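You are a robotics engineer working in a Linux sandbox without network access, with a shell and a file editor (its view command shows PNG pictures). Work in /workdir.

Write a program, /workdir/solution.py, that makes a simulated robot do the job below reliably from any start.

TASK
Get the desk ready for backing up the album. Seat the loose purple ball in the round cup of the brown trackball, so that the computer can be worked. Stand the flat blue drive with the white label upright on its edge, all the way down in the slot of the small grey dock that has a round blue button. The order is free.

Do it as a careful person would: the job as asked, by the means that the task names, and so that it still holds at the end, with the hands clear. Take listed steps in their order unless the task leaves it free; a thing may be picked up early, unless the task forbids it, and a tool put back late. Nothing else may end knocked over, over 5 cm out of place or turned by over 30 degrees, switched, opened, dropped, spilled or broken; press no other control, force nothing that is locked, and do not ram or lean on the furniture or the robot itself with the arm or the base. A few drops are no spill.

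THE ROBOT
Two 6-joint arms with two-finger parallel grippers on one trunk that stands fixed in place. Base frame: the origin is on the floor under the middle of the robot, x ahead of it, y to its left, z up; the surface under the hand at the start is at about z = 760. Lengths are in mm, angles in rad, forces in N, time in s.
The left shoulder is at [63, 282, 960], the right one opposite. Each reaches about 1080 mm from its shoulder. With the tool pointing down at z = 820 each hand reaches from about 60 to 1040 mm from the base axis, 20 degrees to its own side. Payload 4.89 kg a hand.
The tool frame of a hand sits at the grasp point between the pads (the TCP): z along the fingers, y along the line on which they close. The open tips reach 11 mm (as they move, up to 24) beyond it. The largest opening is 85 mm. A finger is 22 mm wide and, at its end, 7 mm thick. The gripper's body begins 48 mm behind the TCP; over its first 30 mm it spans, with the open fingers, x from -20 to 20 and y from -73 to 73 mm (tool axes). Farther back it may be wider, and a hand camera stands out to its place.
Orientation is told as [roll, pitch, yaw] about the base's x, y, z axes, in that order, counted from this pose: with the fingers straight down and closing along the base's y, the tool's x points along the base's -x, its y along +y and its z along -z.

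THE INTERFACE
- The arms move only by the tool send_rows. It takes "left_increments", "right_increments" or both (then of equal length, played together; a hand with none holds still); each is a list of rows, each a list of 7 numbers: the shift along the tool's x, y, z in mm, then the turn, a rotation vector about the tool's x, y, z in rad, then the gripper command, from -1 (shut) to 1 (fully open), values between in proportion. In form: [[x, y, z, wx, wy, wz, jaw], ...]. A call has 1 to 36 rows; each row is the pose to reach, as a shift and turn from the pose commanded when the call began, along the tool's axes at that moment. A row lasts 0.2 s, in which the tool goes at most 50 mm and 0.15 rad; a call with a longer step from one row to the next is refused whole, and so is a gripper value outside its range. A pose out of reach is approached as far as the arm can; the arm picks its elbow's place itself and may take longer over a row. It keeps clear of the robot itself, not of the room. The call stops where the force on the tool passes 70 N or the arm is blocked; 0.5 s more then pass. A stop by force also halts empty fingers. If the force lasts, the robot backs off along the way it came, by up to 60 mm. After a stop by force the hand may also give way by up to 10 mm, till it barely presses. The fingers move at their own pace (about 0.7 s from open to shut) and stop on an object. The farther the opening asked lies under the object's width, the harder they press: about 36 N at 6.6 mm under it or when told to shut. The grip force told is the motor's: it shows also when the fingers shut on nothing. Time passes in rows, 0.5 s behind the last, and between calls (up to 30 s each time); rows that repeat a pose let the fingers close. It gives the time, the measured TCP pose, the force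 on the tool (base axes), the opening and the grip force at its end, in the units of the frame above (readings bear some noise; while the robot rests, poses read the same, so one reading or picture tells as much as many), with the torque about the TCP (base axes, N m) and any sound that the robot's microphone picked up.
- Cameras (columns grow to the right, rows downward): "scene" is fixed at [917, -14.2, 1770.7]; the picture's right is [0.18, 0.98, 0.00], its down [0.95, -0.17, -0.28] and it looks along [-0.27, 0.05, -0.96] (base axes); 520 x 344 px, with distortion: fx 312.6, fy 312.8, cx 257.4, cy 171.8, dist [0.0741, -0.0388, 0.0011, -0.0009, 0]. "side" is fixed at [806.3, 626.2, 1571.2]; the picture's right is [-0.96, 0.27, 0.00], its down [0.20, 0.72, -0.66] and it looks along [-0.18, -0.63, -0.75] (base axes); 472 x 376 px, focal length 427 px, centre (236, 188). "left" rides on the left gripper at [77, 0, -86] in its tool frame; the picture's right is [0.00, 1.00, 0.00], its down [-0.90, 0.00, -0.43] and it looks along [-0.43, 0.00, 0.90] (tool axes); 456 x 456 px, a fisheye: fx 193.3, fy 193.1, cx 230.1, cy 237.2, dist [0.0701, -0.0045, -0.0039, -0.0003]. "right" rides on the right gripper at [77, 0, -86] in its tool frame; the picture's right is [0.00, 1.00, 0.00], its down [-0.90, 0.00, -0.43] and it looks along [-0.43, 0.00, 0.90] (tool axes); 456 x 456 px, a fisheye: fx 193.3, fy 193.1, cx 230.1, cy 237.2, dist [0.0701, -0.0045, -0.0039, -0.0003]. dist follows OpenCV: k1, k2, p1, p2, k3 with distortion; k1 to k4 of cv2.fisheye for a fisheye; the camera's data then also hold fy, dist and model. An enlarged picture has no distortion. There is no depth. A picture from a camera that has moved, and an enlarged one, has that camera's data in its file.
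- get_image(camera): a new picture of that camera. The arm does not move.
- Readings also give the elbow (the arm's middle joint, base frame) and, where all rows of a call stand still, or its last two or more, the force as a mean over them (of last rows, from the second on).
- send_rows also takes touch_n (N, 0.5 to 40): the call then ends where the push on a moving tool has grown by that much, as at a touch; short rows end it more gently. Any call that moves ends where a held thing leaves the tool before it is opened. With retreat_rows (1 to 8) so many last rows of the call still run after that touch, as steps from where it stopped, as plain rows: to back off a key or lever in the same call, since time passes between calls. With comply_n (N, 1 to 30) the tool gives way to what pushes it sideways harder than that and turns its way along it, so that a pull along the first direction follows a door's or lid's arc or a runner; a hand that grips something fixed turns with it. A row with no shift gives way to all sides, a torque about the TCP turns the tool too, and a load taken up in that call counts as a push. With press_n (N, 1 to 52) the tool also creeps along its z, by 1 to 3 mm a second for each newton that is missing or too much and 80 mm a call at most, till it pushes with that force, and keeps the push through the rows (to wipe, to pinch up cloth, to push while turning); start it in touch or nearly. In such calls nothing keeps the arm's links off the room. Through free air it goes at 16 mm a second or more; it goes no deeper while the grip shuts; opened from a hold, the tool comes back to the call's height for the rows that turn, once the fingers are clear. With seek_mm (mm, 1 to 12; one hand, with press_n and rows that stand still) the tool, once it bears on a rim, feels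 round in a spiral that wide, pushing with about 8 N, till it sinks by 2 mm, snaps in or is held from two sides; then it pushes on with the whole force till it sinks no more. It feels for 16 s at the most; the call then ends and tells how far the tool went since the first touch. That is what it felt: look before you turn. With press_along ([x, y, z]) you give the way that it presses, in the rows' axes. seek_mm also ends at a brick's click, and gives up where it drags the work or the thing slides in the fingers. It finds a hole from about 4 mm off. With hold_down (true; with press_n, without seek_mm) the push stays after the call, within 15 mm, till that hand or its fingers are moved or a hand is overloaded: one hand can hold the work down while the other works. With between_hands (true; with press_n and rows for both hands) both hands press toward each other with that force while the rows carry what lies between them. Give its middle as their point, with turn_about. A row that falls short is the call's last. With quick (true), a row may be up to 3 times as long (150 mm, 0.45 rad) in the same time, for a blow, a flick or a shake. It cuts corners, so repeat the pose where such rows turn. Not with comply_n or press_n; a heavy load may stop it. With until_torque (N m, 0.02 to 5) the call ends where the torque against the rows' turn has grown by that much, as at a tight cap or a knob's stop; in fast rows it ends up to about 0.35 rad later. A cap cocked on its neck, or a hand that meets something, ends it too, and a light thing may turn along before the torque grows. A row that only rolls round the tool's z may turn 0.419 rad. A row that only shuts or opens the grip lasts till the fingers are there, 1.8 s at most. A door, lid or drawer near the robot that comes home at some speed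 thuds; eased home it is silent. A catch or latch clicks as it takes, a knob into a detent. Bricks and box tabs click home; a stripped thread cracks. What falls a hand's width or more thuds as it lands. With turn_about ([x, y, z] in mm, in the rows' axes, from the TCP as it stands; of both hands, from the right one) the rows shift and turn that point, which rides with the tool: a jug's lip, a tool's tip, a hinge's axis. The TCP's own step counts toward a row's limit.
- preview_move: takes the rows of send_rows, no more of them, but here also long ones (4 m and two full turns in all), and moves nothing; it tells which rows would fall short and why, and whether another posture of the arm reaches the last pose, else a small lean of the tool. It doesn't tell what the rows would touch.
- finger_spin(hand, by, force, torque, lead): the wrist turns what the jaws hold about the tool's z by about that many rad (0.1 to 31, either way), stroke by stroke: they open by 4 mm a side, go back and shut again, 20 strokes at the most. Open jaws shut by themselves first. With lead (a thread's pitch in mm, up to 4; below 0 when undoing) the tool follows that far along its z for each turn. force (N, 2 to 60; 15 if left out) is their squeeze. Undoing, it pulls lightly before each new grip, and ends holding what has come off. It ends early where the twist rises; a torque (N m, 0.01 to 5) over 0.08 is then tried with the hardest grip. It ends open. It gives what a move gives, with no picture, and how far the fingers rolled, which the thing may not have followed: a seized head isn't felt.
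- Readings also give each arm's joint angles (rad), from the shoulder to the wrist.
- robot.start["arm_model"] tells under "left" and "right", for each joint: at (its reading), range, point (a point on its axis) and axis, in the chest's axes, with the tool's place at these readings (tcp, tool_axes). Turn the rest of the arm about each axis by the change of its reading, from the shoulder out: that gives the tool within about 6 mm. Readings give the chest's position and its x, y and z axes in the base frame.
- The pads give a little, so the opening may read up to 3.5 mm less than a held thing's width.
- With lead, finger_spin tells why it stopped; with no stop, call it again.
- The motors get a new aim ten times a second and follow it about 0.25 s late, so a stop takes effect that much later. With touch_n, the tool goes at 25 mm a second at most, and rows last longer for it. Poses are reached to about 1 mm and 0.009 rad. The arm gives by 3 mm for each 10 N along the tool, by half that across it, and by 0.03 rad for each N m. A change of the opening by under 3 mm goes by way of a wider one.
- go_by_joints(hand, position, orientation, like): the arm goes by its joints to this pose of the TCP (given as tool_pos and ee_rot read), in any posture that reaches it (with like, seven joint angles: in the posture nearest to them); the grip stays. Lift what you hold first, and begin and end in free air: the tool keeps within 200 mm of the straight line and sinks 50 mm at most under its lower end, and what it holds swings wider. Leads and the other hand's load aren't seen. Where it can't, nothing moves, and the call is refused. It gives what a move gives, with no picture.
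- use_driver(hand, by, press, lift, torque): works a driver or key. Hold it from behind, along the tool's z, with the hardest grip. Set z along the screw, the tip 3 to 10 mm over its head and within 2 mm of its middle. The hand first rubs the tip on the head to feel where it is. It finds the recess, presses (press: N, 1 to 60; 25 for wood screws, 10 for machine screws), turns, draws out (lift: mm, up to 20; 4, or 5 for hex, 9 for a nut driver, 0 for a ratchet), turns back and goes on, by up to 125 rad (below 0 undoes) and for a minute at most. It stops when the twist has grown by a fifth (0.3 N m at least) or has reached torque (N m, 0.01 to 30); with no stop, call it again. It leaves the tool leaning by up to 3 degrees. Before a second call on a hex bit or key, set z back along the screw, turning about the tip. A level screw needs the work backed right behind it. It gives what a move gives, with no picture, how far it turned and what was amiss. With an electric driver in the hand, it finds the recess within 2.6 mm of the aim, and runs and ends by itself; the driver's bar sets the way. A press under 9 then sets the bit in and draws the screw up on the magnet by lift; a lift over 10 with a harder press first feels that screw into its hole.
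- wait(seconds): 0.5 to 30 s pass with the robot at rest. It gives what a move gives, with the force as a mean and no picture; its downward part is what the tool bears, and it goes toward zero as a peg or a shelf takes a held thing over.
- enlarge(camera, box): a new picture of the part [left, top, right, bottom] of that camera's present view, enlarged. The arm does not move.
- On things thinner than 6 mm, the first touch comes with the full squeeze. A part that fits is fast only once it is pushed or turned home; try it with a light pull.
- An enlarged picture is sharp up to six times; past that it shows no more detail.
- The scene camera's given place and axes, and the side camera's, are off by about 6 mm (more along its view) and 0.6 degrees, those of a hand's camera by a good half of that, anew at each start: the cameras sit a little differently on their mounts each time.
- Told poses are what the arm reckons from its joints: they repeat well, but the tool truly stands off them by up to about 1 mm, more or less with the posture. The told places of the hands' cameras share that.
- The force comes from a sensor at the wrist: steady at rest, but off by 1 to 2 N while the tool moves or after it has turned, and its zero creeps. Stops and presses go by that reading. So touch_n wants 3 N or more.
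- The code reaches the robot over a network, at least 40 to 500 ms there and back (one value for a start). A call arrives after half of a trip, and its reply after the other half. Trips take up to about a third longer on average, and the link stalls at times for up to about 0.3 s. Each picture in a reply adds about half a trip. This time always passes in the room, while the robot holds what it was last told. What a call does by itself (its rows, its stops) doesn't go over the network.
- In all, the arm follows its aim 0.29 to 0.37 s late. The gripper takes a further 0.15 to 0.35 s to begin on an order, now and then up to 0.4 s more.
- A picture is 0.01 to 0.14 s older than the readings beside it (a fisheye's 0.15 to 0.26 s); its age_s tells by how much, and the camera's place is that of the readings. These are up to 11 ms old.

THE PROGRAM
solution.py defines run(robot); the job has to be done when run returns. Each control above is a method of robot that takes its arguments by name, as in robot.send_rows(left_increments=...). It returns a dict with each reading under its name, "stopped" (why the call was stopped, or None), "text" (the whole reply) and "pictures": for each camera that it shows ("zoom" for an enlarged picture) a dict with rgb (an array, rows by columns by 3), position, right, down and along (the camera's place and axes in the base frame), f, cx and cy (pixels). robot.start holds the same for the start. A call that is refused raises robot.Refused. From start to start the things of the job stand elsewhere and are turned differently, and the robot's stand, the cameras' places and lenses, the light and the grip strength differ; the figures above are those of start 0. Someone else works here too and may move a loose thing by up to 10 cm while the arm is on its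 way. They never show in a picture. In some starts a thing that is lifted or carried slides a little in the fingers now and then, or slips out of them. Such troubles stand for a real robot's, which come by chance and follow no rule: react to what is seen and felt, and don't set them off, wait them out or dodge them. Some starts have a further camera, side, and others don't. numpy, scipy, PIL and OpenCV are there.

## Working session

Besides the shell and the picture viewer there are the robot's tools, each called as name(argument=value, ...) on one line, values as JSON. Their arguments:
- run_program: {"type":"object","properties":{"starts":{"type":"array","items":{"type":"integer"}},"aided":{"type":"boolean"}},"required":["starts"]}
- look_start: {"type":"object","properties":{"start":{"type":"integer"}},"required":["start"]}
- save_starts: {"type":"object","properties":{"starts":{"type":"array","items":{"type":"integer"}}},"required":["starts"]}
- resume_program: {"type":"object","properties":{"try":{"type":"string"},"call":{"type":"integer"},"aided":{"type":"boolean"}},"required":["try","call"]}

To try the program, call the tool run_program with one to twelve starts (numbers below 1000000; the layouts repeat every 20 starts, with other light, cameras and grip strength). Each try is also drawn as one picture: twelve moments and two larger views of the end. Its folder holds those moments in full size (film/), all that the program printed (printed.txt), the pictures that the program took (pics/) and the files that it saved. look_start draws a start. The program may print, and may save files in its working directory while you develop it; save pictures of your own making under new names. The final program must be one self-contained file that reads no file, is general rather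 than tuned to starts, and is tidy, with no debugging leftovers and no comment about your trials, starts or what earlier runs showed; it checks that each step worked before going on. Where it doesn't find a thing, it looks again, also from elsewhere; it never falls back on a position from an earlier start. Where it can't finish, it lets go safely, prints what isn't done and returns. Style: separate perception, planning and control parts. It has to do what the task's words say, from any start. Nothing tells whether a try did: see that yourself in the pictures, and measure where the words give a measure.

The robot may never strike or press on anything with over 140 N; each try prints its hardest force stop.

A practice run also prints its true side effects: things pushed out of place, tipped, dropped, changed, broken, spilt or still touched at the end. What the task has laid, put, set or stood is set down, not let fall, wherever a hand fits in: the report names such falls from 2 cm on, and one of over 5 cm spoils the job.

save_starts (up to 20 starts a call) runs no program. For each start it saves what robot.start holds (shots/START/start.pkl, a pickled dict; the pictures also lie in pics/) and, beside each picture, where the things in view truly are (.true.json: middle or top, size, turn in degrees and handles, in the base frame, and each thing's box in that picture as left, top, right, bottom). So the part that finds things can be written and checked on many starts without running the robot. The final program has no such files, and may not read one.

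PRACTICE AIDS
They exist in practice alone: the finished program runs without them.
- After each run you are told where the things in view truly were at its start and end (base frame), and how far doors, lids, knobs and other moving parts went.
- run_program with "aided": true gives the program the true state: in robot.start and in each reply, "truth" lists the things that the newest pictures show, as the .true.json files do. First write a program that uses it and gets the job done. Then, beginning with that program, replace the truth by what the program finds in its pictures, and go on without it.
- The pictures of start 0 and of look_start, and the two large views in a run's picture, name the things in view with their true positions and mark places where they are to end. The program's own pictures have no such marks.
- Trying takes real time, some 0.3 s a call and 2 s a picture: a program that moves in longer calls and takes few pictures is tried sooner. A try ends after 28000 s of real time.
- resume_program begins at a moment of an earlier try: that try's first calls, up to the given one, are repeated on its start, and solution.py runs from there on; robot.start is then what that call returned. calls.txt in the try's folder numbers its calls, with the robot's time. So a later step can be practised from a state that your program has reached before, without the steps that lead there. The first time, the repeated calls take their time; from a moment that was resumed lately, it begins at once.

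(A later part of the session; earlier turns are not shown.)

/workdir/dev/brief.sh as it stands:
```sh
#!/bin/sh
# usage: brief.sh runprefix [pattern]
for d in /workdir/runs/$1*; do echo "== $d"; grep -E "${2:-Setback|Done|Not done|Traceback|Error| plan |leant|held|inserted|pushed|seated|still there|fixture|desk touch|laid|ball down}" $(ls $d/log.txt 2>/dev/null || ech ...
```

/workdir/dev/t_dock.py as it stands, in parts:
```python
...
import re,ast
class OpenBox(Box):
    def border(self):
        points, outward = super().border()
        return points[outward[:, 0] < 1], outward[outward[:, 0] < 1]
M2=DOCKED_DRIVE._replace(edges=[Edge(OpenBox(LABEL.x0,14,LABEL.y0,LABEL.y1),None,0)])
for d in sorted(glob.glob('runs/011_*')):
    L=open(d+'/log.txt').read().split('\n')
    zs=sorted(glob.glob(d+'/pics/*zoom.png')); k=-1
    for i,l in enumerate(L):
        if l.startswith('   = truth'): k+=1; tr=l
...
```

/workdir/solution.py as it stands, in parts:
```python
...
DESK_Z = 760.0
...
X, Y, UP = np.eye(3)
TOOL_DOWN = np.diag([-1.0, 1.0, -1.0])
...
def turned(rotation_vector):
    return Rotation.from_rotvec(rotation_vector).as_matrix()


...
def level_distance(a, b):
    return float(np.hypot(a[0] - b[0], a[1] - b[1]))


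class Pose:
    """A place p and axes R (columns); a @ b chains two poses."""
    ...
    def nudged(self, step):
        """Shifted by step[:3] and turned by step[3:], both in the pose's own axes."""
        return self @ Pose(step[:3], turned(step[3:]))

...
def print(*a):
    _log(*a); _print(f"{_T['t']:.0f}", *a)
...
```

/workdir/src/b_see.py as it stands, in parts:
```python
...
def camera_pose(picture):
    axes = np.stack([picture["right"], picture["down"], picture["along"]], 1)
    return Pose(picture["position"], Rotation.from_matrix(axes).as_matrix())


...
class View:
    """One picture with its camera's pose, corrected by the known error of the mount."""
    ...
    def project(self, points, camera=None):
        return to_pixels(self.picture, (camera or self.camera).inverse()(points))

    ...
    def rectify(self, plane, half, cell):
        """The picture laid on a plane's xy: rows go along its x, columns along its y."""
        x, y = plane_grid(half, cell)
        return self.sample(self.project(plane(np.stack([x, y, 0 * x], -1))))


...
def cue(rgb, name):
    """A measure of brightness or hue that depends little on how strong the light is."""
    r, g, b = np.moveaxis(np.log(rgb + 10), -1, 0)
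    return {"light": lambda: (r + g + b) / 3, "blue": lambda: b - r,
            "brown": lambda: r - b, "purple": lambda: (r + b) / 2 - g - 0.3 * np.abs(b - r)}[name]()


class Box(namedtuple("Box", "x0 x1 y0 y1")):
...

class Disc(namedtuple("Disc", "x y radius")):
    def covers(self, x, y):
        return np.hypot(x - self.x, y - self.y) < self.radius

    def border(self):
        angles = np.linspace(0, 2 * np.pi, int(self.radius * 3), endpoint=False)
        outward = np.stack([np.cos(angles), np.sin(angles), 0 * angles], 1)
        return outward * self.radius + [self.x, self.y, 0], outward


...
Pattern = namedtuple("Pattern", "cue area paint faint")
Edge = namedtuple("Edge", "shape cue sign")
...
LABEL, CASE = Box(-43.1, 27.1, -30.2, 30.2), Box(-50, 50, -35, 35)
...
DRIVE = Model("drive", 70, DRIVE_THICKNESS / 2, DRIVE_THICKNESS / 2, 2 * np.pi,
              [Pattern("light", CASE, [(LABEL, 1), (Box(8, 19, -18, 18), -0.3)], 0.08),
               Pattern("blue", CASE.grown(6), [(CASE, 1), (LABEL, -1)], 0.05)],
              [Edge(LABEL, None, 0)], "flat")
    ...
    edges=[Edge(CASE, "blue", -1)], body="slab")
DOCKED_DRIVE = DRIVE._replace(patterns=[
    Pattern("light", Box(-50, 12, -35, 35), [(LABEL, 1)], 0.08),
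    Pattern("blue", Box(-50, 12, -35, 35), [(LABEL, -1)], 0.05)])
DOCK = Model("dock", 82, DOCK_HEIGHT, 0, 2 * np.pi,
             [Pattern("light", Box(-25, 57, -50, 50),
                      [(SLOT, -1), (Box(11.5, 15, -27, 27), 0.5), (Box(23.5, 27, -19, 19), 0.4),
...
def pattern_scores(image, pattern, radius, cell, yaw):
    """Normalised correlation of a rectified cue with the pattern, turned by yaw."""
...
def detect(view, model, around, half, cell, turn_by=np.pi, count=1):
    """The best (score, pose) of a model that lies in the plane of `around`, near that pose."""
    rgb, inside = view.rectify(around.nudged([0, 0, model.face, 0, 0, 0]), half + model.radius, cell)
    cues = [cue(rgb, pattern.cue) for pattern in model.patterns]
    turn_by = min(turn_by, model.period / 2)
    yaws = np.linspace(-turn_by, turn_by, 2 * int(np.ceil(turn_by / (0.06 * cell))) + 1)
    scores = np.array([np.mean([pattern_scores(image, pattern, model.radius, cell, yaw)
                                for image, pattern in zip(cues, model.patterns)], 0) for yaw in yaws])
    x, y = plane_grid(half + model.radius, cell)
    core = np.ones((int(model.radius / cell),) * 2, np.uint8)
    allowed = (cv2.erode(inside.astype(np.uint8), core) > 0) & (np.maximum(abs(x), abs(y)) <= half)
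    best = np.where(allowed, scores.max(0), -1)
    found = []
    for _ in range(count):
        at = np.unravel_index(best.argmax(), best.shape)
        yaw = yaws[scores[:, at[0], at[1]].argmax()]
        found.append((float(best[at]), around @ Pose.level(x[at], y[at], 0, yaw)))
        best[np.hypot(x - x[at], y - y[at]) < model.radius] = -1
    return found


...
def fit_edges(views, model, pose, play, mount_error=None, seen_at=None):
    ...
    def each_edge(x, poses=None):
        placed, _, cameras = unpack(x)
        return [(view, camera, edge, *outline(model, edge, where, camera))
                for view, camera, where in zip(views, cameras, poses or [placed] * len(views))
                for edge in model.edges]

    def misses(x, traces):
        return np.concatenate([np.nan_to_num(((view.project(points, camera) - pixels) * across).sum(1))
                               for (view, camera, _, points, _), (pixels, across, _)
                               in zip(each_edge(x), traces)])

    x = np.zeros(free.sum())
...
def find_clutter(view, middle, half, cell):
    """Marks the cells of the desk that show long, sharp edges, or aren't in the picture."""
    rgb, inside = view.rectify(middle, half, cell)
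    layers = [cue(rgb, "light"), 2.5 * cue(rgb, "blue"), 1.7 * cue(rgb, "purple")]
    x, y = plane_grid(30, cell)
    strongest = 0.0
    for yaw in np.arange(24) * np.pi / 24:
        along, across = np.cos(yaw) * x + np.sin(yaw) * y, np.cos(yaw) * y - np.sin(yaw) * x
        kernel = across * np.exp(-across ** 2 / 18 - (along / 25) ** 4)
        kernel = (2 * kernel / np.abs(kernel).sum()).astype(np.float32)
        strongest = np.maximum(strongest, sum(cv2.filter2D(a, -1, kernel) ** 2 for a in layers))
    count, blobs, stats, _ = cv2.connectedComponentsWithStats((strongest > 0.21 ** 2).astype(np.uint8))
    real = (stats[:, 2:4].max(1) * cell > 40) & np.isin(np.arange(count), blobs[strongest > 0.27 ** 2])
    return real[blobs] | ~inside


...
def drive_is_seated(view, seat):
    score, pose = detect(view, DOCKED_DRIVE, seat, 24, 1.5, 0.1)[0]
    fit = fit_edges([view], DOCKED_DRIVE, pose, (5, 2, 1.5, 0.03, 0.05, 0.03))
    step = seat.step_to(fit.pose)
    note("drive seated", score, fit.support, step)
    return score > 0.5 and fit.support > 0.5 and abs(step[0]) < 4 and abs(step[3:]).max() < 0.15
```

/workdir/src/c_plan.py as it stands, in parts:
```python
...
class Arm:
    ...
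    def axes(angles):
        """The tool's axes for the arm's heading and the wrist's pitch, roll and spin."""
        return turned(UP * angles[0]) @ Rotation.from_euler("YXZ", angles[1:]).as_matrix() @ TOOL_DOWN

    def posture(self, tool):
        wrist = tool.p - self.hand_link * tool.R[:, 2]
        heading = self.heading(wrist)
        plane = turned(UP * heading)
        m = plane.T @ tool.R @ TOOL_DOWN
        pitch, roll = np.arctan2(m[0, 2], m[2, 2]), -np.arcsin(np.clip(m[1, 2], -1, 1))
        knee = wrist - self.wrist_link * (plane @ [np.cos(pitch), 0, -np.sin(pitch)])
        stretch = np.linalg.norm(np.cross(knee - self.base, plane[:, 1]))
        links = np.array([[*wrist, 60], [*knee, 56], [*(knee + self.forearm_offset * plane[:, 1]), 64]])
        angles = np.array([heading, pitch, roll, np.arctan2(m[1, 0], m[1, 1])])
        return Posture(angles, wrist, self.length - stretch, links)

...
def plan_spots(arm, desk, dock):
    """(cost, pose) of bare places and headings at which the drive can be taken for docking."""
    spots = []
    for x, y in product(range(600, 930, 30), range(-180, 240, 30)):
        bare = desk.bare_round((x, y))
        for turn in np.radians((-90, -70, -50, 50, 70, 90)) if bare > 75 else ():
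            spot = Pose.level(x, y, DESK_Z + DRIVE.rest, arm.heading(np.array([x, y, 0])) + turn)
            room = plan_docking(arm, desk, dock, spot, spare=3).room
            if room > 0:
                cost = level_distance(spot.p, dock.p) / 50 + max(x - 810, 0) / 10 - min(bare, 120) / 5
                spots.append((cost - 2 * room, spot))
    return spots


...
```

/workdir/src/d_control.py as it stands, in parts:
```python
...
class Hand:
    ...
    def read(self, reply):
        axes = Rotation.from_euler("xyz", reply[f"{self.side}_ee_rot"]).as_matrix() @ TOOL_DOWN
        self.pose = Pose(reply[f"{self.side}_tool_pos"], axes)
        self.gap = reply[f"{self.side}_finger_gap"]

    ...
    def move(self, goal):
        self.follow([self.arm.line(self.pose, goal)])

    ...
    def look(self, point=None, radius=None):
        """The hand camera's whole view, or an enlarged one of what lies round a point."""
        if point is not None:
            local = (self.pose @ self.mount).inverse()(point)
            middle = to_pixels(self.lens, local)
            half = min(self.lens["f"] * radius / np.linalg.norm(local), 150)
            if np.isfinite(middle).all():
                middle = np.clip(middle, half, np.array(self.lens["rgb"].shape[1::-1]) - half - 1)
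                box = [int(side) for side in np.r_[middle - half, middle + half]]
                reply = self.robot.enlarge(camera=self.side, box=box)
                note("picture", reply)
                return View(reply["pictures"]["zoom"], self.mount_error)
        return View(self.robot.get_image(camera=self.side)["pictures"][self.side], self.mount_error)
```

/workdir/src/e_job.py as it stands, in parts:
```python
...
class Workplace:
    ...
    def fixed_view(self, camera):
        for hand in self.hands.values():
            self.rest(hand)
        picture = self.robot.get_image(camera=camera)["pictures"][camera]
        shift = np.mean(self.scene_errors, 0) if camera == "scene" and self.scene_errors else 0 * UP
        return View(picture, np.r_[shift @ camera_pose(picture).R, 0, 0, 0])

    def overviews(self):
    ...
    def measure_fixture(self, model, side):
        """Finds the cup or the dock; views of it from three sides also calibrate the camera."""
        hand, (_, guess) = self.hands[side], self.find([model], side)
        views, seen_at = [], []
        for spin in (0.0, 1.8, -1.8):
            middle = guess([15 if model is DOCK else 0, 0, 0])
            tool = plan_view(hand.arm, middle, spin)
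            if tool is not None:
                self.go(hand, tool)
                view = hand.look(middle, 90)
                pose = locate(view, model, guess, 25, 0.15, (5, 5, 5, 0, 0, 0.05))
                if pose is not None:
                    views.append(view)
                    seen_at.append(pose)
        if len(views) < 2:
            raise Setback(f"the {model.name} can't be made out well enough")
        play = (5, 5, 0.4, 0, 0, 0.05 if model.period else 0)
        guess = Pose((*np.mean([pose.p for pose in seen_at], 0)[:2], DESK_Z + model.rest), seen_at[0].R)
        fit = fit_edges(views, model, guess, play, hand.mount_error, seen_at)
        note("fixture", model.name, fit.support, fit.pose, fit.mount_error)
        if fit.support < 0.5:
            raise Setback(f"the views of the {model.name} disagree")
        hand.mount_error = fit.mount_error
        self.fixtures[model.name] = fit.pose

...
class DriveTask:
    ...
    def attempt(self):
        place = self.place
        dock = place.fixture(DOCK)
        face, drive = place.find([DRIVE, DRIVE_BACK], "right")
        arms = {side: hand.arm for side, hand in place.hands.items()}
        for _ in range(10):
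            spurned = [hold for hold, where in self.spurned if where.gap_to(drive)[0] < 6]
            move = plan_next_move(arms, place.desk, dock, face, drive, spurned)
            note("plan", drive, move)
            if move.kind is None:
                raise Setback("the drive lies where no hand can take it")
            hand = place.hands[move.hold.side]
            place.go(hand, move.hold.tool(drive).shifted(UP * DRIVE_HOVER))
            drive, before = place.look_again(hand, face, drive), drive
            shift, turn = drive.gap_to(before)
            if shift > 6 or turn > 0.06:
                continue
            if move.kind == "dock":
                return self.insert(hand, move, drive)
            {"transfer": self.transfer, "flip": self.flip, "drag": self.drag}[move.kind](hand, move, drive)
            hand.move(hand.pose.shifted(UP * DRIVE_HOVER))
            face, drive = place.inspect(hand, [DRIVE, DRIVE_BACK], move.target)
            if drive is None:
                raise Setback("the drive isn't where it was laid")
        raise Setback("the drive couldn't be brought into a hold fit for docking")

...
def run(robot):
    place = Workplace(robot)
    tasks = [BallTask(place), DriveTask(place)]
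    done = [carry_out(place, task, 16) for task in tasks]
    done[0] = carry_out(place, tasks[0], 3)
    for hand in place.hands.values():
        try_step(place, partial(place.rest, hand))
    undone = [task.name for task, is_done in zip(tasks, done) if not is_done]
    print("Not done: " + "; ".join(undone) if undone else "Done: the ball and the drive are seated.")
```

```bash
cd /workdir && python3 - <<'EOF'
import re
def sub(f,a,b):
    s=open(f).read(); assert s.count(a)==1,(f,a,s.count(a)); open(f,'w').write(s.replace(a,b))
B,C,D,E=('src/b_see.py','src/c_plan.py','src/d_control.py','src/e_job.py')
sub(B,'''class Disc(namedtuple''','''class OpenBox(Box):
    """A box whose +x side is hidden."""

    def border(self):
        points, outward = super().border()
        return points[outward[:, 0] < 1], outward[outward[:, 0] < 1]


class Disc(namedtuple''')
sub(B,'''DOCKED_DRIVE = DRIVE._replace(patterns=[
    Pattern("light", Box(-50, 12, -35, 35), [(LABEL, 1)], 0.08),
    Pattern("blue", Box(-50, 12, -35, 35), [(LABEL, -1)], 0.05)])
''','''DOCKED_DRIVE = DRIVE._replace(
    patterns=[Pattern("light", CASE._replace(x1=12), [(LABEL, 1)], 0.08),
              Pattern("blue", CASE._replace(x1=12), [(LABEL, -1)], 0.05)],
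    edges=[Edge(OpenBox(*LABEL._replace(x1=14)), None, 0)])
''')
sub(B,'''    return {"light": lambda: (r + g + b) / 3, "blue": lambda: b - r,
            "brown": lambda: r - b, "purple": lambda: (r + b) / 2 - g - 0.3 * np.abs(b - r)}[name]()
''','''    if name == "purple":
        return (r + b) / 2 - g - 0.3 * np.abs(b - r)
    if name == "light":
        return (r + g + b) / 3
    return b - r if name == "blue" else r - b
''')
sub(B,'''    rgb, inside = view.rectify(around.nudged([0, 0, model.face, 0, 0, 0]), half + model.radius, cell)
''','''    rgb, inside = view.rectify(around @ Pose(UP * model.face), half + model.radius, cell)
''')
sub(B,'''    scores = np.array([np.mean([pattern_scores(image, pattern, model.radius, cell, yaw)
                                for image, pattern in zip(cues, model.patterns)], 0) for yaw in yaws])
''','''    scores = np.mean([[pattern_scores(image, pattern, model.radius, cell, yaw) for yaw in yaws]
                      for image, pattern in zip(cues, model.patterns)], 0)
''')
sub(B,'''        return np.concatenate([np.nan_to_num(((view.project(points, camera) - pixels) * across).sum(1))
                               for (view, camera, _, points, _), (pixels, across, _)
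                               in zip(each_edge(x), traces)])
''','''        return np.nan_to_num(np.concatenate([
            ((view.project(points, camera) - pixels) * across).sum(1)
            for (view, camera, _, points, _), (pixels, across, _) in zip(each_edge(x), traces)]))
''')
sub(B,'''    count, blobs, stats, _ = cv2.connectedComponentsWithStats((strongest > 0.21 ** 2).astype(np.uint8))
    real = (stats[:, 2:4].max(1) * cell > 40) & np.isin(np.arange(count), blobs[strongest > 0.27 ** 2])
''','''    faint, sharp = strongest > 0.21 ** 2, strongest > 0.27 ** 2
    count, blobs, stats, _ = cv2.connectedComponentsWithStats(faint.astype(np.uint8))
    real = (stats[:, 2:4].max(1) * cell > 40) & np.isin(np.arange(count), blobs[sharp])
''')
sub(B,'''    return score > 0.5 and fit.support > 0.5 and abs(step[0]) < 4 and abs(step[3:]).max() < 0.15
''','''    return score > 0.5 and fit.support > 0.6 and abs(step[0]) < 4 and abs(step[3:]).max() < 0.15
''')
sub(C,'''        return turned(UP * angles[0]) @ Rotation.from_euler("YXZ", angles[1:]).as_matrix() @ TOOL_DOWN
''','''        wrist = Rotation.from_euler("YXZ", angles[1:]).as_matrix()
        return turned(UP * angles[0]) @ wrist @ TOOL_DOWN
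''')
sub(C,'''        links = np.array([[*wrist, 60], [*knee, 56], [*(knee + self.forearm_offset * plane[:, 1]), 64]])
''','''        forearm = knee + self.forearm_offset * plane[:, 1]
        links = np.array([[*wrist, 60], [*knee, 56], [*forearm, 64]])
''')
sub(C,'''                cost = level_distance(spot.p, dock.p) / 50 + max(x - 810, 0) / 10 - min(bare, 120) / 5
                spots.append((cost - 2 * room, spot))
''','''                cost = level_distance(spot.p, dock.p) / 50 + max(x - 810, 0) / 10
                spots.append((cost - min(bare, 120) / 5 - 2 * room, spot))
''')
sub(D,'''                middle = np.clip(middle, half, np.array(self.lens["rgb"].shape[1::-1]) - half - 1)
''','''                size = np.array(self.lens["rgb"].shape[1::-1])
                middle = np.clip(middle, half, size - half - 1)
''')
sub(E,'''        shift = np.mean(self.scene_errors, 0) if camera == "scene" and self.scene_errors else 0 * UP
        return View(picture, np.r_[shift @ camera_pose(picture).R, 0, 0, 0])
''','''        if camera != "scene" or not self.scene_errors:
            return View(picture)
        return View(picture, np.r_[np.mean(self.scene_errors, 0) @ camera_pose(picture).R, 0, 0, 0])
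''')
sub(E,'''        guess = Pose((*np.mean([pose.p for pose in seen_at], 0)[:2], DESK_Z + model.rest), seen_at[0].R)
''','''        x, y, _ = np.mean([pose.p for pose in seen_at], 0)
        guess = Pose((x, y, DESK_Z + model.rest), seen_at[0].R)
''')
sub(E,'''            {"transfer": self.transfer, "flip": self.flip, "drag": self.drag}[move.kind](hand, move, drive)
''','''            steps = {"transfer": self.transfer, "flip": self.flip, "drag": self.drag}
            steps[move.kind](hand, move, drive)
''')
sub(E,'''    print("Not done: " + "; ".join(undone) if undone else "Done: the ball and the drive are seated.")
''','''    if undone:
        print("Not done: " + "; ".join(undone) + ".")
    else:
        print("Done: the ball is in the cup and the drive stands in the dock.")
''')
EOF
dev/build.sh final; awk 'length>100{print FILENAME":"FNR": "length": "$0}' solution.py; python3 -m pyflakes solution.py 2>&1 | head; dev/build.sh dev
```

```text
1409 solution.py
python3.13: No module named pyflakes
1461 solution.py
```

run_program(starts=[16,17,18,40,41,42], aided=true)

```text
start 16: the program ran to its end; ended at 322 s after 117 calls; force stops 0; side effects: none; picture: runs/013_start16/film.png
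truly, at the start (base frame, mm): trackball ball middle [701.0, 416.0, 787.0], turned -148.0 degrees; trackball cup top [803.0, 255.0, 768.0], turned -90.0 degrees; backup drive middle [863.0, 6.0, 765.0], turned 108.0 degrees; drive dock bay top [816.0, -210.0, 773.0], turned -90.0 degrees; cassette lid middle [552.0, -222.0, 815.0], turned to 0.3 degrees (shut 0.0, open 100.0); tape rewind key middle [458.0, -178.0, 810.0], slid to -0.0 (shut 0.0, open 3.0); tape play key middle [458.0, -222.0, 810.0], slid to -0.0 (shut 0.0, open 3.0); tape eject key middle [501.0, -274.0, 815.0], turned to -0.0 degrees (shut 0.0, open 12.0); cassette player middle [562.0, -222.0, 787.0], turned -90.0 degrees; tape stop key middle [458.0, -266.0, 810.0], slid to -0.0 (shut 0.0, open 3.0); main click button middle [757.0, 283.0, 776.0], slid to -0.0 (shut 0.0, open 1.0); menu click button middle [760.0, 221.0, 776.0], slid to -0.0 (shut 0.0, open 1.0); cassette middle [490.0, -30.0, 766.0], turned -83.0 degrees; cassette middle [610.0, -40.0, 766.0], turned -102.0 degrees; trackball middle [798.0, 252.0, 776.0], turned -88.0 degrees; copy button middle [774.0, -182.0, 808.0], slid to -0.0 (shut 0.0, open 2.0)
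truly, at the end (base frame, mm): trackball ball middle [803.0, 255.0, 795.0], turned -162.0 degrees; trackball cup top [803.0, 255.0, 768.0], turned -90.0 degrees; backup drive middle [817.0, -211.0, 823.0], turned -90.0 degrees; drive dock bay top [816.0, -210.0, 773.0], turned -90.0 degrees; tape stop key middle [458.0, -266.0, 810.0], slid to -0.0 (shut 0.0, open 3.0); tape play key middle [458.0, -222.0, 810.0], slid to -0.0 (shut 0.0, open 3.0); tape eject key middle [501.0, -274.0, 815.0], turned to -0.0 degrees (shut 0.0, open 12.0); tape rewind key middle [458.0, -178.0, 810.0], slid to -0.0 (shut 0.0, open 3.0); cassette lid middle [552.0, -222.0, 815.0], turned to 0.3 degrees (shut 0.0, open 100.0); cassette player middle [562.0, -222.0, 787.0], turned -90.0 degrees; cassette middle [490.0, -30.0, 766.0], turned -83.0 degrees; cassette middle [610.0, -40.0, 766.0], turned -102.0 degrees
truly, parts that move: cassette lid turns from 0 (shut) to 100 (open) degrees: 0.3 at the start, 0.3 to 0.3 on the way, 0.3 at the end; tape rewind key slides from 0 (shut) to 3 (open) mm: -0 at the start, -0 to -0 on the way, -0 at the end; tape play key slides from 0 (shut) to 3 (open) mm: -0 at the start, -0 to -0 on the way, -0 at the end; tape eject key turns from 0 (shut) to 12 (open) degrees: -0 at the start, -0 to -0 on the way, -0 at the end; tape stop key slides from 0 (shut) to 3 (open) mm: -0 at the start, -0 to -0 on the way, -0 at the end; main click button slides from 0 (shut) to 1 (open) mm: -0 at the start, -0 to -0 on the way, -0 at the end; menu click button slides from 0 (shut) to 1 (open) mm: -0 at the start, -0 to -0 on the way, -0 at the end; copy button slides from 0 (shut) to 2 (open) mm: -0 at the start, -0 to -0 on the way, -0 at the end
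157 Setback: something is in the fingers' way to the drive.
322 Done: the ball is in the cup and the drive stands in the dock.

start 17: the program ran to its end; ended at 459 s after 172 calls; force stops 0; side effects: none; picture: runs/013_start17/film.png
truly, at the start (base frame, mm): trackball ball middle [605.0, 301.0, 787.0], turned -54.0 degrees; trackball cup top [803.0, 255.0, 768.0], turned -90.0 degrees; backup drive middle [961.0, -135.0, 765.0], turned -36.0 degrees; drive dock bay top [816.0, -210.0, 773.0], turned -90.0 degrees; cassette lid middle [552.0, -222.0, 815.0], turned to 0.3 degrees (shut 0.0, open 100.0); tape rewind key middle [458.0, -178.0, 810.0], slid to -0.0 (shut 0.0, open 3.0); tape play key middle [458.0, -222.0, 810.0], slid to -0.0 (shut 0.0, open 3.0); tape eject key middle [501.0, -274.0, 815.0], turned to -0.0 degrees (shut 0.0, open 12.0); tape stop key middle [458.0, -266.0, 810.0], slid to -0.0 (shut 0.0, open 3.0); cassette player middle [562.0, -222.0, 787.0], turned -90.0 degrees; cassette middle [490.0, -30.0, 766.0], turned -83.0 degrees; cassette middle [610.0, -40.0, 766.0], turned -102.0 degrees; drive dock middle [800.0, -210.0, 783.0], turned -90.0 degrees; main click button middle [757.0, 283.0, 776.0], slid to -0.0 (shut 0.0, open 1.0); menu click button middle [760.0, 221.0, 776.0], slid to -0.0 (shut 0.0, open 1.0); player lead middle [803.0, -297.0, 766.0]
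truly, at the end (base frame, mm): trackball ball middle [803.0, 255.0, 795.0], turned -53.0 degrees; trackball cup top [803.0, 255.0, 768.0], turned -90.0 degrees; backup drive middle [816.0, -210.0, 823.0], turned -90.0 degrees; drive dock bay top [816.0, -210.0, 773.0], turned -90.0 degrees; tape stop key middle [458.0, -266.0, 810.0], slid to -0.0 (shut 0.0, open 3.0); tape play key middle [458.0, -222.0, 810.0], slid to -0.0 (shut 0.0, open 3.0); tape eject key middle [501.0, -274.0, 815.0], turned to -0.0 degrees (shut 0.0, open 12.0); tape rewind key middle [458.0, -178.0, 810.0], slid to -0.0 (shut 0.0, open 3.0); cassette lid middle [552.0, -222.0, 815.0], turned to 0.3 degrees (shut 0.0, open 100.0); cassette player middle [562.0, -222.0, 787.0], turned -90.0 degrees; cassette middle [490.0, -30.0, 766.0], turned -83.0 degrees; cassette middle [610.0, -40.0, 766.0], turned -102.0 degrees
truly, parts that move: cassette lid turns from 0 (shut) to 100 (open) degrees: 0.3 at the start, 0.3 to 0.3 on the way, 0.3 at the end; tape rewind key slides from 0 (shut) to 3 (open) mm: -0 at the start, -0 to -0 on the way, -0 at the end; tape play key slides from 0 (shut) to 3 (open) mm: -0 at the start, -0 to -0 on the way, -0 at the end; tape eject key turns from 0 (shut) to 12 (open) degrees: -0 at the start, -0 to -0 on the way, -0 at the end; tape stop key slides from 0 (shut) to 3 (open) mm: -0 at the start, -0 to -0 on the way, -0 at the end; main click button slides from 0 (shut) to 1 (open) mm: -0 at the start, -0 to -0 on the way, -0 at the end; menu click button slides from 0 (shut) to 1 (open) mm: -0 at the start, -0 to -0 on the way, -0 at the end; highest c key turns from 0 (shut) to 3 (open) degrees: -0 at the start, -0 to -0 on the way, -0 at the end
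159 Setback: what the right hand held has slipped out.
216 Setback: what the right hand held has slipped out.
269 Setback: what the right hand held has slipped out.
368 Setback: what the right hand held has slipped out.
459 Done: the ball is in the cup and the drive stands in the dock.

start 18: the program ran to its end; ended at 308 s after 104 calls; force stops 0; side effects: none; picture: runs/013_start18/film.png
truly, at the start (base frame, mm): trackball ball middle [599.0, 391.0, 787.0], turned 157.0 degrees; trackball cup top [853.0, 255.0, 768.0], turned -90.0 degrees; backup drive middle [973.0, -53.0, 765.0], turned 153.0 degrees; drive dock bay top [866.0, -210.0, 773.0], turned -90.0 degrees; cassette lid middle [602.0, -222.0, 815.0], turned to 0.3 degrees (shut 0.0, open 100.0); tape eject key middle [551.0, -274.0, 815.0], turned to -0.0 degrees (shut 0.0, open 12.0); cassette player middle [612.0, -222.0, 787.0], turned -90.0 degrees; tape play key middle [508.0, -222.0, 810.0], slid to -0.0 (shut 0.0, open 3.0); tape rewind key middle [508.0, -178.0, 810.0], slid to -0.0 (shut 0.0, open 3.0); tape stop key middle [508.0, -266.0, 810.0], slid to -0.0 (shut 0.0, open 3.0); main click button middle [807.0, 283.0, 776.0], slid to -0.0 (shut 0.0, open 1.0); copy button middle [824.0, -182.0, 808.0], slid to -0.0 (shut 0.0, open 2.0); menu click button middle [810.0, 221.0, 776.0], slid to -0.0 (shut 0.0, open 1.0); cassette middle [660.0, -40.0, 766.0], turned -102.0 degrees; drive dock middle [850.0, -210.0, 783.0], turned -90.0 degrees; trackball middle [848.0, 252.0, 776.0], turned -88.0 degrees
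truly, at the end (base frame, mm): trackball ball middle [853.0, 255.0, 795.0], turned 143.0 degrees; trackball cup top [853.0, 255.0, 768.0], turned -90.0 degrees; backup drive middle [867.0, -211.0, 823.0], turned -90.0 degrees; drive dock bay top [866.0, -210.0, 773.0], turned -90.0 degrees; tape stop key middle [508.0, -266.0, 810.0], slid to -0.0 (shut 0.0, open 3.0); tape play key middle [508.0, -222.0, 810.0], slid to -0.0 (shut 0.0, open 3.0); tape eject key middle [551.0, -274.0, 815.0], turned to -0.0 degrees (shut 0.0, open 12.0); tape rewind key middle [508.0, -178.0, 810.0], slid to -0.0 (shut 0.0, open 3.0); cassette lid middle [602.0, -222.0, 815.0], turned to 0.3 degrees (shut 0.0, open 100.0); cassette player middle [612.0, -222.0, 787.0], turned -90.0 degrees; cassette middle [540.0, -30.0, 766.0], turned -83.0 degrees
truly, parts that move: cassette lid turns from 0 (shut) to 100 (open) degrees: 0.3 at the start, 0.3 to 0.3 on the way, 0.3 at the end; tape eject key turns from 0 (shut) to 12 (open) degrees: -0 at the start, -0 to -0 on the way, -0 at the end; tape play key slides from 0 (shut) to 3 (open) mm: -0 at the start, -0 to -0 on the way, -0 at the end; tape rewind key slides from 0 (shut) to 3 (open) mm: -0 at the start, -0 to -0 on the way, -0 at the end; tape stop key slides from 0 (shut) to 3 (open) mm: -0 at the start, -0 to -0 on the way, -0 at the end; main click button slides from 0 (shut) to 1 (open) mm: -0 at the start, -0 to -0 on the way, -0 at the end; copy button slides from 0 (shut) to 2 (open) mm: -0 at the start, -0 to -0 on the way, -0 at the end; menu click button slides from 0 (shut) to 1 (open) mm: -0 at the start, -0 to -0 on the way, -0 at the end
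308 Done: the ball is in the cup and the drive stands in the dock.

start 40: the program ran to its end; ended at 275 s after 100 calls; force stops 0; side effects: none; picture: runs/013_start40/film.png
truly, at the start (base frame, mm): trackball ball middle [653.0, 322.0, 787.0], turned -81.0 degrees; trackball cup top [803.0, 255.0, 768.0], turned -90.0 degrees; backup drive middle [975.0, 14.0, 765.0], turned 42.0 degrees; drive dock bay top [816.0, -210.0, 773.0], turned -90.0 degrees; copy button middle [774.0, -182.0, 808.0], slid to -0.0 (shut 0.0, open 2.0); cassette lid middle [552.0, -222.0, 815.0], turned to 0.3 degrees (shut 0.0, open 100.0); cassette player middle [562.0, -222.0, 787.0], turned -90.0 degrees; drive dock middle [800.0, -210.0, 783.0], turned -90.0 degrees; tape eject key middle [501.0, -274.0, 815.0], turned to -0.0 degrees (shut 0.0, open 12.0); player lead middle [803.0, -297.0, 766.0]; tape play key middle [458.0, -222.0, 810.0], slid to -0.0 (shut 0.0, open 3.0); tape rewind key middle [458.0, -178.0, 810.0], slid to -0.0 (shut 0.0, open 3.0); tape stop key middle [458.0, -266.0, 810.0], slid to -0.0 (shut 0.0, open 3.0); cassette middle [610.0, -40.0, 766.0], turned -102.0 degrees; main click button middle [757.0, 283.0, 776.0], slid to -0.0 (shut 0.0, open 1.0); dock lead middle [895.0, -247.0, 767.0]
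truly, at the end (base frame, mm): trackball ball middle [802.0, 255.0, 795.0], turned -86.0 degrees; trackball cup top [803.0, 255.0, 768.0], turned -90.0 degrees; backup drive middle [817.0, -210.0, 823.0], turned -90.0 degrees; drive dock bay top [816.0, -210.0, 773.0], turned -90.0 degrees; tape stop key middle [458.0, -266.0, 810.0], slid to -0.0 (shut 0.0, open 3.0); tape play key middle [458.0, -222.0, 810.0], slid to -0.0 (shut 0.0, open 3.0); tape eject key middle [501.0, -274.0, 815.0], turned to -0.0 degrees (shut 0.0, open 12.0); tape rewind key middle [458.0, -178.0, 810.0], slid to -0.0 (shut 0.0, open 3.0); cassette lid middle [552.0, -222.0, 815.0], turned to 0.3 degrees (shut 0.0, open 100.0); cassette player middle [562.0, -222.0, 787.0], turned -90.0 degrees; cassette middle [490.0, -30.0, 766.0], turned -83.0 degrees; cassette middle [610.0, -40.0, 766.0], turned -102.0 degrees
truly, parts that move: copy button slides from 0 (shut) to 2 (open) mm: -0 at the start, -0 to -0 on the way, -0 at the end; cassette lid turns from 0 (shut) to 100 (open) degrees: 0.3 at the start, 0.3 to 0.3 on the way, 0.3 at the end; tape eject key turns from 0 (shut) to 12 (open) degrees: -0 at the start, -0 to -0 on the way, -0 at the end; tape play key slides from 0 (shut) to 3 (open) mm: -0 at the start, -0 to -0 on the way, -0 at the end; tape rewind key slides from 0 (shut) to 3 (open) mm: -0 at the start, -0 to -0 on the way, -0 at the end; tape stop key slides from 0 (shut) to 3 (open) mm: -0 at the start, -0 to -0 on the way, -0 at the end; main click button slides from 0 (shut) to 1 (open) mm: -0 at the start, -0 to -0 on the way, -0 at the end; menu click button slides from 0 (shut) to 1 (open) mm: -0 at the start, -0 to -0 on the way, -0 at the end
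275 Done: the ball is in the cup and the drive stands in the dock.

start 41: the program ran to its end; ended at 250 s after 99 calls; force stops 0; side effects: none; picture: runs/013_start41/film.png
truly, at the start (base frame, mm): trackball ball middle [627.0, 319.0, 787.0], turned -17.0 degrees; trackball cup top [853.0, 305.0, 768.0], turned -90.0 degrees; backup drive middle [966.0, 85.0, 765.0], turned -90.0 degrees; drive dock bay top [866.0, -160.0, 773.0], turned -90.0 degrees; tape play key middle [508.0, -172.0, 810.0], slid to -0.0 (shut 0.0, open 3.0); tape rewind key middle [508.0, -128.0, 810.0], slid to -0.0 (shut 0.0, open 3.0); cassette lid middle [602.0, -172.0, 815.0], turned to 0.3 degrees (shut 0.0, open 100.0); tape eject key middle [551.0, -224.0, 815.0], turned to -0.0 degrees (shut 0.0, open 12.0); tape stop key middle [508.0, -216.0, 810.0], slid to -0.0 (shut 0.0, open 3.0); cassette player middle [612.0, -172.0, 787.0], turned -90.0 degrees; cassette middle [540.0, 20.0, 766.0], turned -83.0 degrees; main click button middle [807.0, 333.0, 776.0], slid to -0.0 (shut 0.0, open 1.0); cassette middle [660.0, 10.0, 766.0], turned -102.0 degrees; menu click button middle [810.0, 271.0, 776.0], slid to -0.0 (shut 0.0, open 1.0); copy button middle [824.0, -132.0, 808.0], slid to -0.0 (shut 0.0, open 2.0); keypad enter key middle [838.0, 562.0, 767.0], slid to -0.0 (shut 0.0, open 1.0)
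truly, at the end (base frame, mm): trackball ball middle [853.0, 305.0, 795.0], turned -19.0 degrees; trackball cup top [853.0, 305.0, 768.0], turned -90.0 degrees; backup drive middle [867.0, -159.0, 823.0], turned -90.0 degrees; drive dock bay top [866.0, -160.0, 773.0], turned -90.0 degrees; tape stop key middle [508.0, -216.0, 810.0], slid to -0.0 (shut 0.0, open 3.0); tape play key middle [508.0, -172.0, 810.0], slid to -0.0 (shut 0.0, open 3.0); tape eject key middle [551.0, -224.0, 815.0], turned to -0.0 degrees (shut 0.0, open 12.0); tape rewind key middle [508.0, -128.0, 810.0], slid to -0.0 (shut 0.0, open 3.0); cassette lid middle [602.0, -172.0, 815.0], turned to 0.3 degrees (shut 0.0, open 100.0); cassette player middle [612.0, -172.0, 787.0], turned -90.0 degrees; cassette middle [540.0, 20.0, 766.0], turned -83.0 degrees
truly, parts that move: tape play key slides from 0 (shut) to 3 (open) mm: -0 at the start, -0 to -0 on the way, -0 at the end; tape rewind key slides from 0 (shut) to 3 (open) mm: -0 at the start, -0 to -0 on the way, -0 at the end; cassette lid turns from 0 (shut) to 100 (open) degrees: 0.3 at the start, 0.3 to 0.3 on the way, 0.3 at the end; tape eject key turns from 0 (shut) to 12 (open) degrees: -0 at the start, -0 to -0 on the way, -0 at the end; tape stop key slides from 0 (shut) to 3 (open) mm: -0 at the start, -0 to -0 on the way, -0 at the end; main click button slides from 0 (shut) to 1 (open) mm: -0 at the start, -0 to -0 on the way, -0 at the end; menu click button slides from 0 (shut) to 1 (open) mm: -0 at the start, -0 to -0 on the way, -0 at the end; copy button slides from 0 (shut) to 2 (open) mm: -0 at the start, -0 to -0 on the way, -0 at the end
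250 Done: the ball is in the cup and the drive stands in the dock.

start 42: the program ran to its end; ended at 348 s after 127 calls; force stops 0; side effects: none; picture: runs/013_start42/film.png
truly, at the start (base frame, mm): trackball ball middle [684.0, 238.0, 787.0], turned 98.0 degrees; trackball cup top [853.0, 205.0, 768.0], turned -90.0 degrees; backup drive middle [906.0, 10.0, 765.0], turned -22.0 degrees; drive dock bay top [866.0, -260.0, 773.0], turned -90.0 degrees; cassette lid middle [602.0, -272.0, 815.0], turned to 0.3 degrees (shut 0.0, open 100.0); tape rewind key middle [508.0, -228.0, 810.0], slid to -0.0 (shut 0.0, open 3.0); tape play key middle [508.0, -272.0, 810.0], slid to -0.0 (shut 0.0, open 3.0); tape eject key middle [551.0, -324.0, 815.0], turned to -0.0 degrees (shut 0.0, open 12.0); cassette player middle [612.0, -272.0, 787.0], turned -90.0 degrees; tape stop key middle [508.0, -316.0, 810.0], slid to -0.0 (shut 0.0, open 3.0); cassette middle [660.0, -90.0, 766.0], turned -102.0 degrees; cassette middle [540.0, -80.0, 766.0], turned -83.0 degrees; copy button middle [824.0, -232.0, 808.0], slid to -0.0 (shut 0.0, open 2.0); drive dock middle [850.0, -260.0, 783.0], turned -90.0 degrees; main click button middle [807.0, 233.0, 776.0], slid to -0.0 (shut 0.0, open 1.0); menu click button middle [810.0, 171.0, 776.0], slid to -0.0 (shut 0.0, open 1.0)
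truly, at the end (base frame, mm): trackball ball middle [853.0, 205.0, 795.0], turned 97.0 degrees; trackball cup top [853.0, 205.0, 768.0], turned -90.0 degrees; backup drive middle [867.0, -260.0, 823.0], turned -90.0 degrees; drive dock bay top [866.0, -260.0, 773.0], turned -90.0 degrees; tape play key middle [508.0, -272.0, 810.0], slid to -0.0 (shut 0.0, open 3.0); tape stop key middle [508.0, -316.0, 810.0], slid to -0.0 (shut 0.0, open 3.0); tape rewind key middle [508.0, -228.0, 810.0], slid to -0.0 (shut 0.0, open 3.0); tape eject key middle [551.0, -324.0, 815.0], turned to -0.0 degrees (shut 0.0, open 12.0); cassette lid middle [602.0, -272.0, 815.0], turned to 0.3 degrees (shut 0.0, open 100.0); cassette player middle [612.0, -272.0, 787.0], turned -90.0 degrees; cassette middle [540.0, -80.0, 766.0], turned -83.0 degrees; cassette middle [660.0, -90.0, 766.0], turned -102.0 degrees
truly, parts that move: cassette lid turns from 0 (shut) to 100 (open) degrees: 0.3 at the start, 0.3 to 0.3 on the way, 0.3 at the end; tape rewind key slides from 0 (shut) to 3 (open) mm: -0 at the start, -0 to -0 on the way, -0 at the end; tape play key slides from 0 (shut) to 3 (open) mm: -0 at the start, -0 to -0 on the way, -0 at the end; tape eject key turns from 0 (shut) to 12 (open) degrees: -0 at the start, -0 to -0 on the way, -0 at the end; tape stop key slides from 0 (shut) to 3 (open) mm: -0 at the start, -0 to -0 on the way, -0 at the end; copy button slides from 0 (shut) to 2 (open) mm: -0 at the start, -0 to -0 on the way, -0 at the end; main click button slides from 0 (shut) to 1 (open) mm: -0 at the start, -0 to -0 on the way, -0 at the end; menu click button slides from 0 (shut) to 1 (open) mm: -0 at the start, -0 to -0 on the way, -0 at the end
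159 Setback: what the right hand held has slipped out.
217 Setback: what the right hand held has slipped out.
348 Done: the ball is in the cup and the drive stands in the dock.
```

```bash
cd /workdir && grep -B5 -A1 'Setback' runs/013_start17/log.txt runs/013_start42/log.txt runs/013_start16/log.txt -h | cut -c1-230; dev/brief.sh 013 ' plan |inserted|seated' | cut -c1-150
```

```text
   . 150.7 r n4  [ 963.6 -128.8  779.6] err 0.8 0.003 gap 85.1 f [0.2, -0.4, -0.7]  
   . 152.2 r n4  [ 964.4 -129.7  779.7] err 0.5 0.003 gap 85.1 f [-0.3, -0.3, -0.6]  
   . 154.5 r n1  [ 964.2 -129.5  779.9] err 0.3 0.002 gap 70.0 f [-0.3, 0.1, -0.4]  
   . 156.2 r n4 {'touch_n': 10} [ 965.  -129.1  800.3] err 0.9 0.007 gap 70.0 f [0.1, 0.4, -1.3]  
   . 159.2 r n15 {'touch_n': 10} [ 921.8 -105.6  798.7] err 165.4 0.750 gap 0.0 f [0.1, -0.2, 0.8] stopped in row 5 (right hand): the held thing left the tool; the commanded pose is now the measured one 
Setback: what the right hand held has slipped out.
   . 160.1 l n1  [ 400.4  320.1 1060.5] err 0.1 0.000 gap 85.1 f [-0.3, 0.1, 0.5]  
--
206 desk touch 0.01
   . 207.6 r n4  [ 941.6 -115.7  779.7] err 0.1 0.005 gap 85.1 f [0.0, 0.0, -0.4]  
   . 209.8 r n1  [ 942.  -116.4  779.9] err 0.8 0.009 gap 70.0 f [0.0, 0.0, -0.3]  
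   . 211.5 r n4 {'touch_n': 10} [ 941.1 -115.5  799.9] err 0.3 0.002 gap 70.0 f [-0.4, -0.4, -1.2]  
   . 216.5 r n14 {'touch_n': 10} [855.8 -65.6 799.5] err 88.3 0.410 gap 0.0 f [-0.8, 0.4, 1.6] stopped in row 8 (right hand): the held thing left the tool; the commanded pose is now the measured one 
Setback: what the right hand held has slipped out.
   . 217.4 l n1  [ 400.4  320.1 1060.5] err 0.0 0.001 gap 85.1 f [0.3, 1.2, 0.9]  
--
259 desk touch -0.11
   . 260.9 r n4  [873.9 -82.9 777.3] err 0.6 0.006 gap 85.1 f [-0.2, -0.4, -0.7]  
   . 263.1 r n1  [874.3 -82.9 777.6] err 0.5 0.003 gap 70.0 f [-0.7, 0.2, 0.9]  
   . 264.8 r n4 {'touch_n': 10} [873.6 -83.3 797.1] err 0.6 0.000 gap 70.0 f [-0.1, -0.8, -1.3]  
   . 269.4 r n10 {'touch_n': 10} [796.  -38.8 797.1] err 18.3 0.084 gap 0.0 f [-1.1, 0.1, 1.9] stopped in row 8 (right hand): the held thing left the tool; the commanded pose is now the measured one 
Setback: what the right hand held has slipped out.
   . 270.4 l n1  [ 400.4  320.1 1060.5] err 0.0 0.001 gap 85.1 f [0.0, 0.7, 0.0]  
--
   . 365.0 r n1  [771.3  -8.4 780.7] err 0.3 0.009 gap 70.0 f [0.1, -0.7, -0.2]  
   = truth [(' ball', [803.0, 255.0, 795.0], -53.0, 3), ('drive', [779.0, -32.0, 765.0], 19.0, 0)]
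365 fit drive flat 0.79 1.00 <[778.4 -31.5 765.1] yaw -71.3> 0.45
365 held [ 0.42 -0.93 -0.14 -0.    0.    0.  ]
   . 367.6 r n4 {'touch_n': 10} [771.3  -8.4 800.7] err 0.6 0.007 gap 0.0 f [-0.2, -0.5, -0.1] stopped in row 4 (right hand): the held thing left the tool; the commanded pose is now the measured one 
Setback: what the right hand held has slipped out.
   . 368.5 l n1  [ 400.   319.3 1060.9] err 0.1 0.000 gap 85.1 f [1.3, -2.3, -2.0]  
--
   . 153.1 r n13 {'touch_n': 4.0} [899.8  -6.2 774.3] err 3.0 0.002 gap 85.3 f [0.3, -0.6, 0.4] stopped in row 13 (right hand): the force on the tool changed by as much as was asked; the commanded pose now  
153 desk touch -0.33
   . 154.6 r n4  [899.8  -5.9 780. ] err 0.5 0.005 gap 85.3 f [0.3, -0.8, 0.0]  
   . 156.8 r n1  [899.6  -5.8 780.7] err 0.7 0.003 gap 69.8 f [0.0, -0.2, 2.4]  
   . 159.1 r n4 {'touch_n': 10} [899.   -6.4 800.6] err 0.4 0.004 gap 0.0 f [0.3, 0.3, 0.1] stopped in row 4 (right hand): the held thing left the tool; the commanded pose is now the measured one 
Setback: what the right hand held has slipped out.
   . 160.0 l n1  [ 400.6  320.7 1060. ] err 0.0 0.000 gap 85.3 f [0.5, 0.5, 0.1]  
--
207 desk touch -0.33
   . 208.3 r n4  [899.1  -7.3 779.8] err 0.6 0.003 gap 85.3 f [-0.2, 0.5, 0.1]  
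   . 210.4 r n1  [899.1  -7.3 780.8] err 1.0 0.000 gap 69.8 f [-0.8, 1.1, 2.7]  
   . 212.2 r n4 {'touch_n': 10} [899.8  -6.6 800.1] err 0.6 0.004 gap 69.8 f [-0.1, -1.1, -1.1]  
   . 216.6 r n12 {'touch_n': 10} [838.2 -59.3 801.2] err 28.9 0.177 gap 0.0 f [0.2, 1.6, -0.2] stopped in row 8 (right hand): the held thing left the tool; the commanded pose is now the measured one 
Setback: what the right hand held has slipped out.
   . 217.5 l n1  [ 400.6  320.7 1060. ] err 0.0 0.000 gap 85.3 f [-0.2, -0.7, -0.2]  
--
   = truth [(' ball', [803.0, 255.0, 795.0], -162.0, 0), ('drive', [863.0, 6.0, 765.0], 108.0, 0)]
152 fit drive flat 0.76 1.00 <[862.9   5.8 765.8] yaw 18.2> 0.61
   . 153.8 l n4  [868.7   7.3 819.6] err 0.5 0.005 gap 85.2 f [0.3, 3.3, 3.4]  
   . 157.0 l n13 {'touch_n': 4.0} [868.6   7.5 778.4] err 8.1 0.003 gap 85.2 f [-0.1, -0.3, 1.3] stopped in row 13 (left hand): the force on the tool changed by as much as was asked; the commanded pose now l 
157 desk touch 4.91
Setback: something is in the fingers' way to the drive.
   . 158.0 l n1  [868.6   7.6 778.6] err 0.2 0.002 gap 85.2 f [-0.9, -0.3, 0.7]  
== /workdir/runs/013_start16
73 ball seated 0.75 1.00 [ 0.05 -0.    2.61]
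128 plan <[863.    5.4 764.8] yaw 18.1> transfer(P(left 15 c1) room 12 to <[810.    0.  764.8] yaw 70.3>)
177 drive seated 0.29 0.56 [  7.07 -21.72  -0.38   0.     0.    -0.05]
193 plan <[913.6  42.7 764.8] yaw 15.5> transfer(P(left 15 c1) room 12 to <[810.    0.  764.8] yaw 70.3>)
247 plan <[812.   -1.7 764.8] yaw 70.7> dock(P(right 41 c1) room 12 to None)
296 inserted 0.04
303 drive seated 0.89 1.00 [ 0.02  0.31 -0.87 -0.   -0.   -0.  ]
315 ball seated 0.75 1.00 [0.05 0.14 2.63]
== /workdir/runs/013_start17
74 ball seated 0.74 1.00 [0.27 0.27 2.47]
127 plan <[ 960.7 -134.6  764.8] yaw -125.8> transfer(P(right -15 c-1) room 12 to <[780.  -30.  764.8] yaw -71.0>)
171 drive seated 0.15 0.54 [ 15.34 -24.89  -0.05  -0.01  -0.01   0.12]
186 plan <[ 938.2 -120.8  764.8] yaw -120.0> transfer(P(right -15 c-1) room 12 to <[780.  -30.  764.8] yaw -71.0>)
228 drive seated 0.21 0.50 [  6.52 -20.05  -0.92   0.02  -0.01  -0.07]
243 plan <[874.  -83.3 764.8] yaw -100.7> transfer(P(right 0 c1) room 12 to <[780.  -30.  764.8] yaw -71.0>)
280 drive seated 0.21 0.49 [  6.96 -20.86  -0.42  -0.    -0.01  -0.06]
296 plan <[811.6 -48.6 764.8] yaw -80.7> transfer(P(left 0 c1) room 12 to <[780.  -30.  764.8] yaw -71.0>)
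339 plan <[779.5 -30.8 764.8] yaw -71.1> dock(P(right 45 c1) room 12 to None)
380 drive seated 0.21 0.47 [  6.67 -22.05   0.44   0.     0.02  -0.05]
394 plan <[778.2 -30.  764.8] yaw -71.4> dock(P(right 45 c1) room 12 to None)
433 inserted -0.05
441 drive seated 0.87 1.00 [ 0.24 -0.52  0.34  0.    0.    0.  ]
452 ball seated 0.74 1.00 [0.44 0.41 2.74]
== /workdir/runs/013_start18
79 ball seated 0.75 1.00 [ 0.03 -0.03  2.58]
139 plan <[972.5 -53.3 764.8] yaw 63.3> transfer(P(right 25 c1) room 12 to <[840.    0.  764.8] yaw 69.6>)
171 plan <[986.5  19.8 764.8] yaw 63.3> transfer(P(right 44 c1) room 12 to <[840.    0.  764.8] yaw 69.6>)
229 plan <[840.1   1.  764.8] yaw 69.4> dock(P(right 45 c1) room 12 to None)
279 inserted 0.08
288 drive seated 0.88 1.00 [-0.04  0.32 -0.68  0.   -0.    0.  ]
300 ball seated 0.75 1.00 [-0.02 -0.12  2.58]
== /workdir/runs/013_start40
79 ball seated 0.76 1.00 [-0.57  0.18  3.06]
136 plan <[974.6  13.1 764.8] yaw -48.7> transfer(P(left 25 c1) room 12 to <[810.  -30.  764.8] yaw -51.7>)
195 plan <[810.9 -29.9 764.8] yaw -51.5> dock(P(right 45 c1) room 12 to None)
248 inserted 0.76
256 drive seated 0.84 1.00 [-0.24 -0.37 -0.34 -0.   -0.   -0.  ]
268 ball seated 0.76 1.00 [-0.78  0.38  3.15]
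== /workdir/runs/013_start41
73 ball seated 0.76 1.00 [-0.08  0.55  2.62]
128 plan <[966.7  84.7 764.8] yaw -180.0> transfer(P(left -25 c1) room 12 to <[810.   60.  764.8] yaw 114.0>)
178 plan <[810.5  60.2 764.8] yaw 113.8> dock(P(right 45 c1) room 12 to None)
224 inserted 0.57
231 drive seated 0.89 1.00 [-0.67 -1.2  -0.41 -0.    0.    0.  ]
243 ball seated 0.76 1.00 [0.07 0.78 2.73]
== /workdir/runs/013_start42
73 ball seated 0.75 1.00 [ 0.17 -0.05  2.66]
129 plan <[905.8   9.6 764.8] yaw -112.5> transfer(P(right -25 c-1) room 12 to <[810.  -60.  764.8] yaw -73.6>)
171 drive seated 0.30 0.47 [  7.74 -23.04  -0.26   0.01   0.01  -0.04]
187 plan <[906.1   8.8 764.8] yaw -112.6> transfer(P(right -25 c-1) room 12 to <[810.  -60.  764.8] yaw -73.6>)
228 drive seated 0.30 0.46 [  8.33 -23.2   -0.81   0.01  -0.01  -0.05]
243 plan <[856.5 -26.9 764.8] yaw -92.0> transfer(P(right 0 c1) room 12 to <[810.  -60.  764.8] yaw -73.6>)
279 plan <[810.3 -59.5 764.8] yaw -73.7> dock(P(right 45 c1) room 12 to None)
320 inserted 0.78
328 drive seated 0.88 1.00 [-0.26 -0.81 -0.36  0.   -0.   -0.  ]
340 ball seated 0.75 0.99 [-0.26 -0.35  2.54]
```

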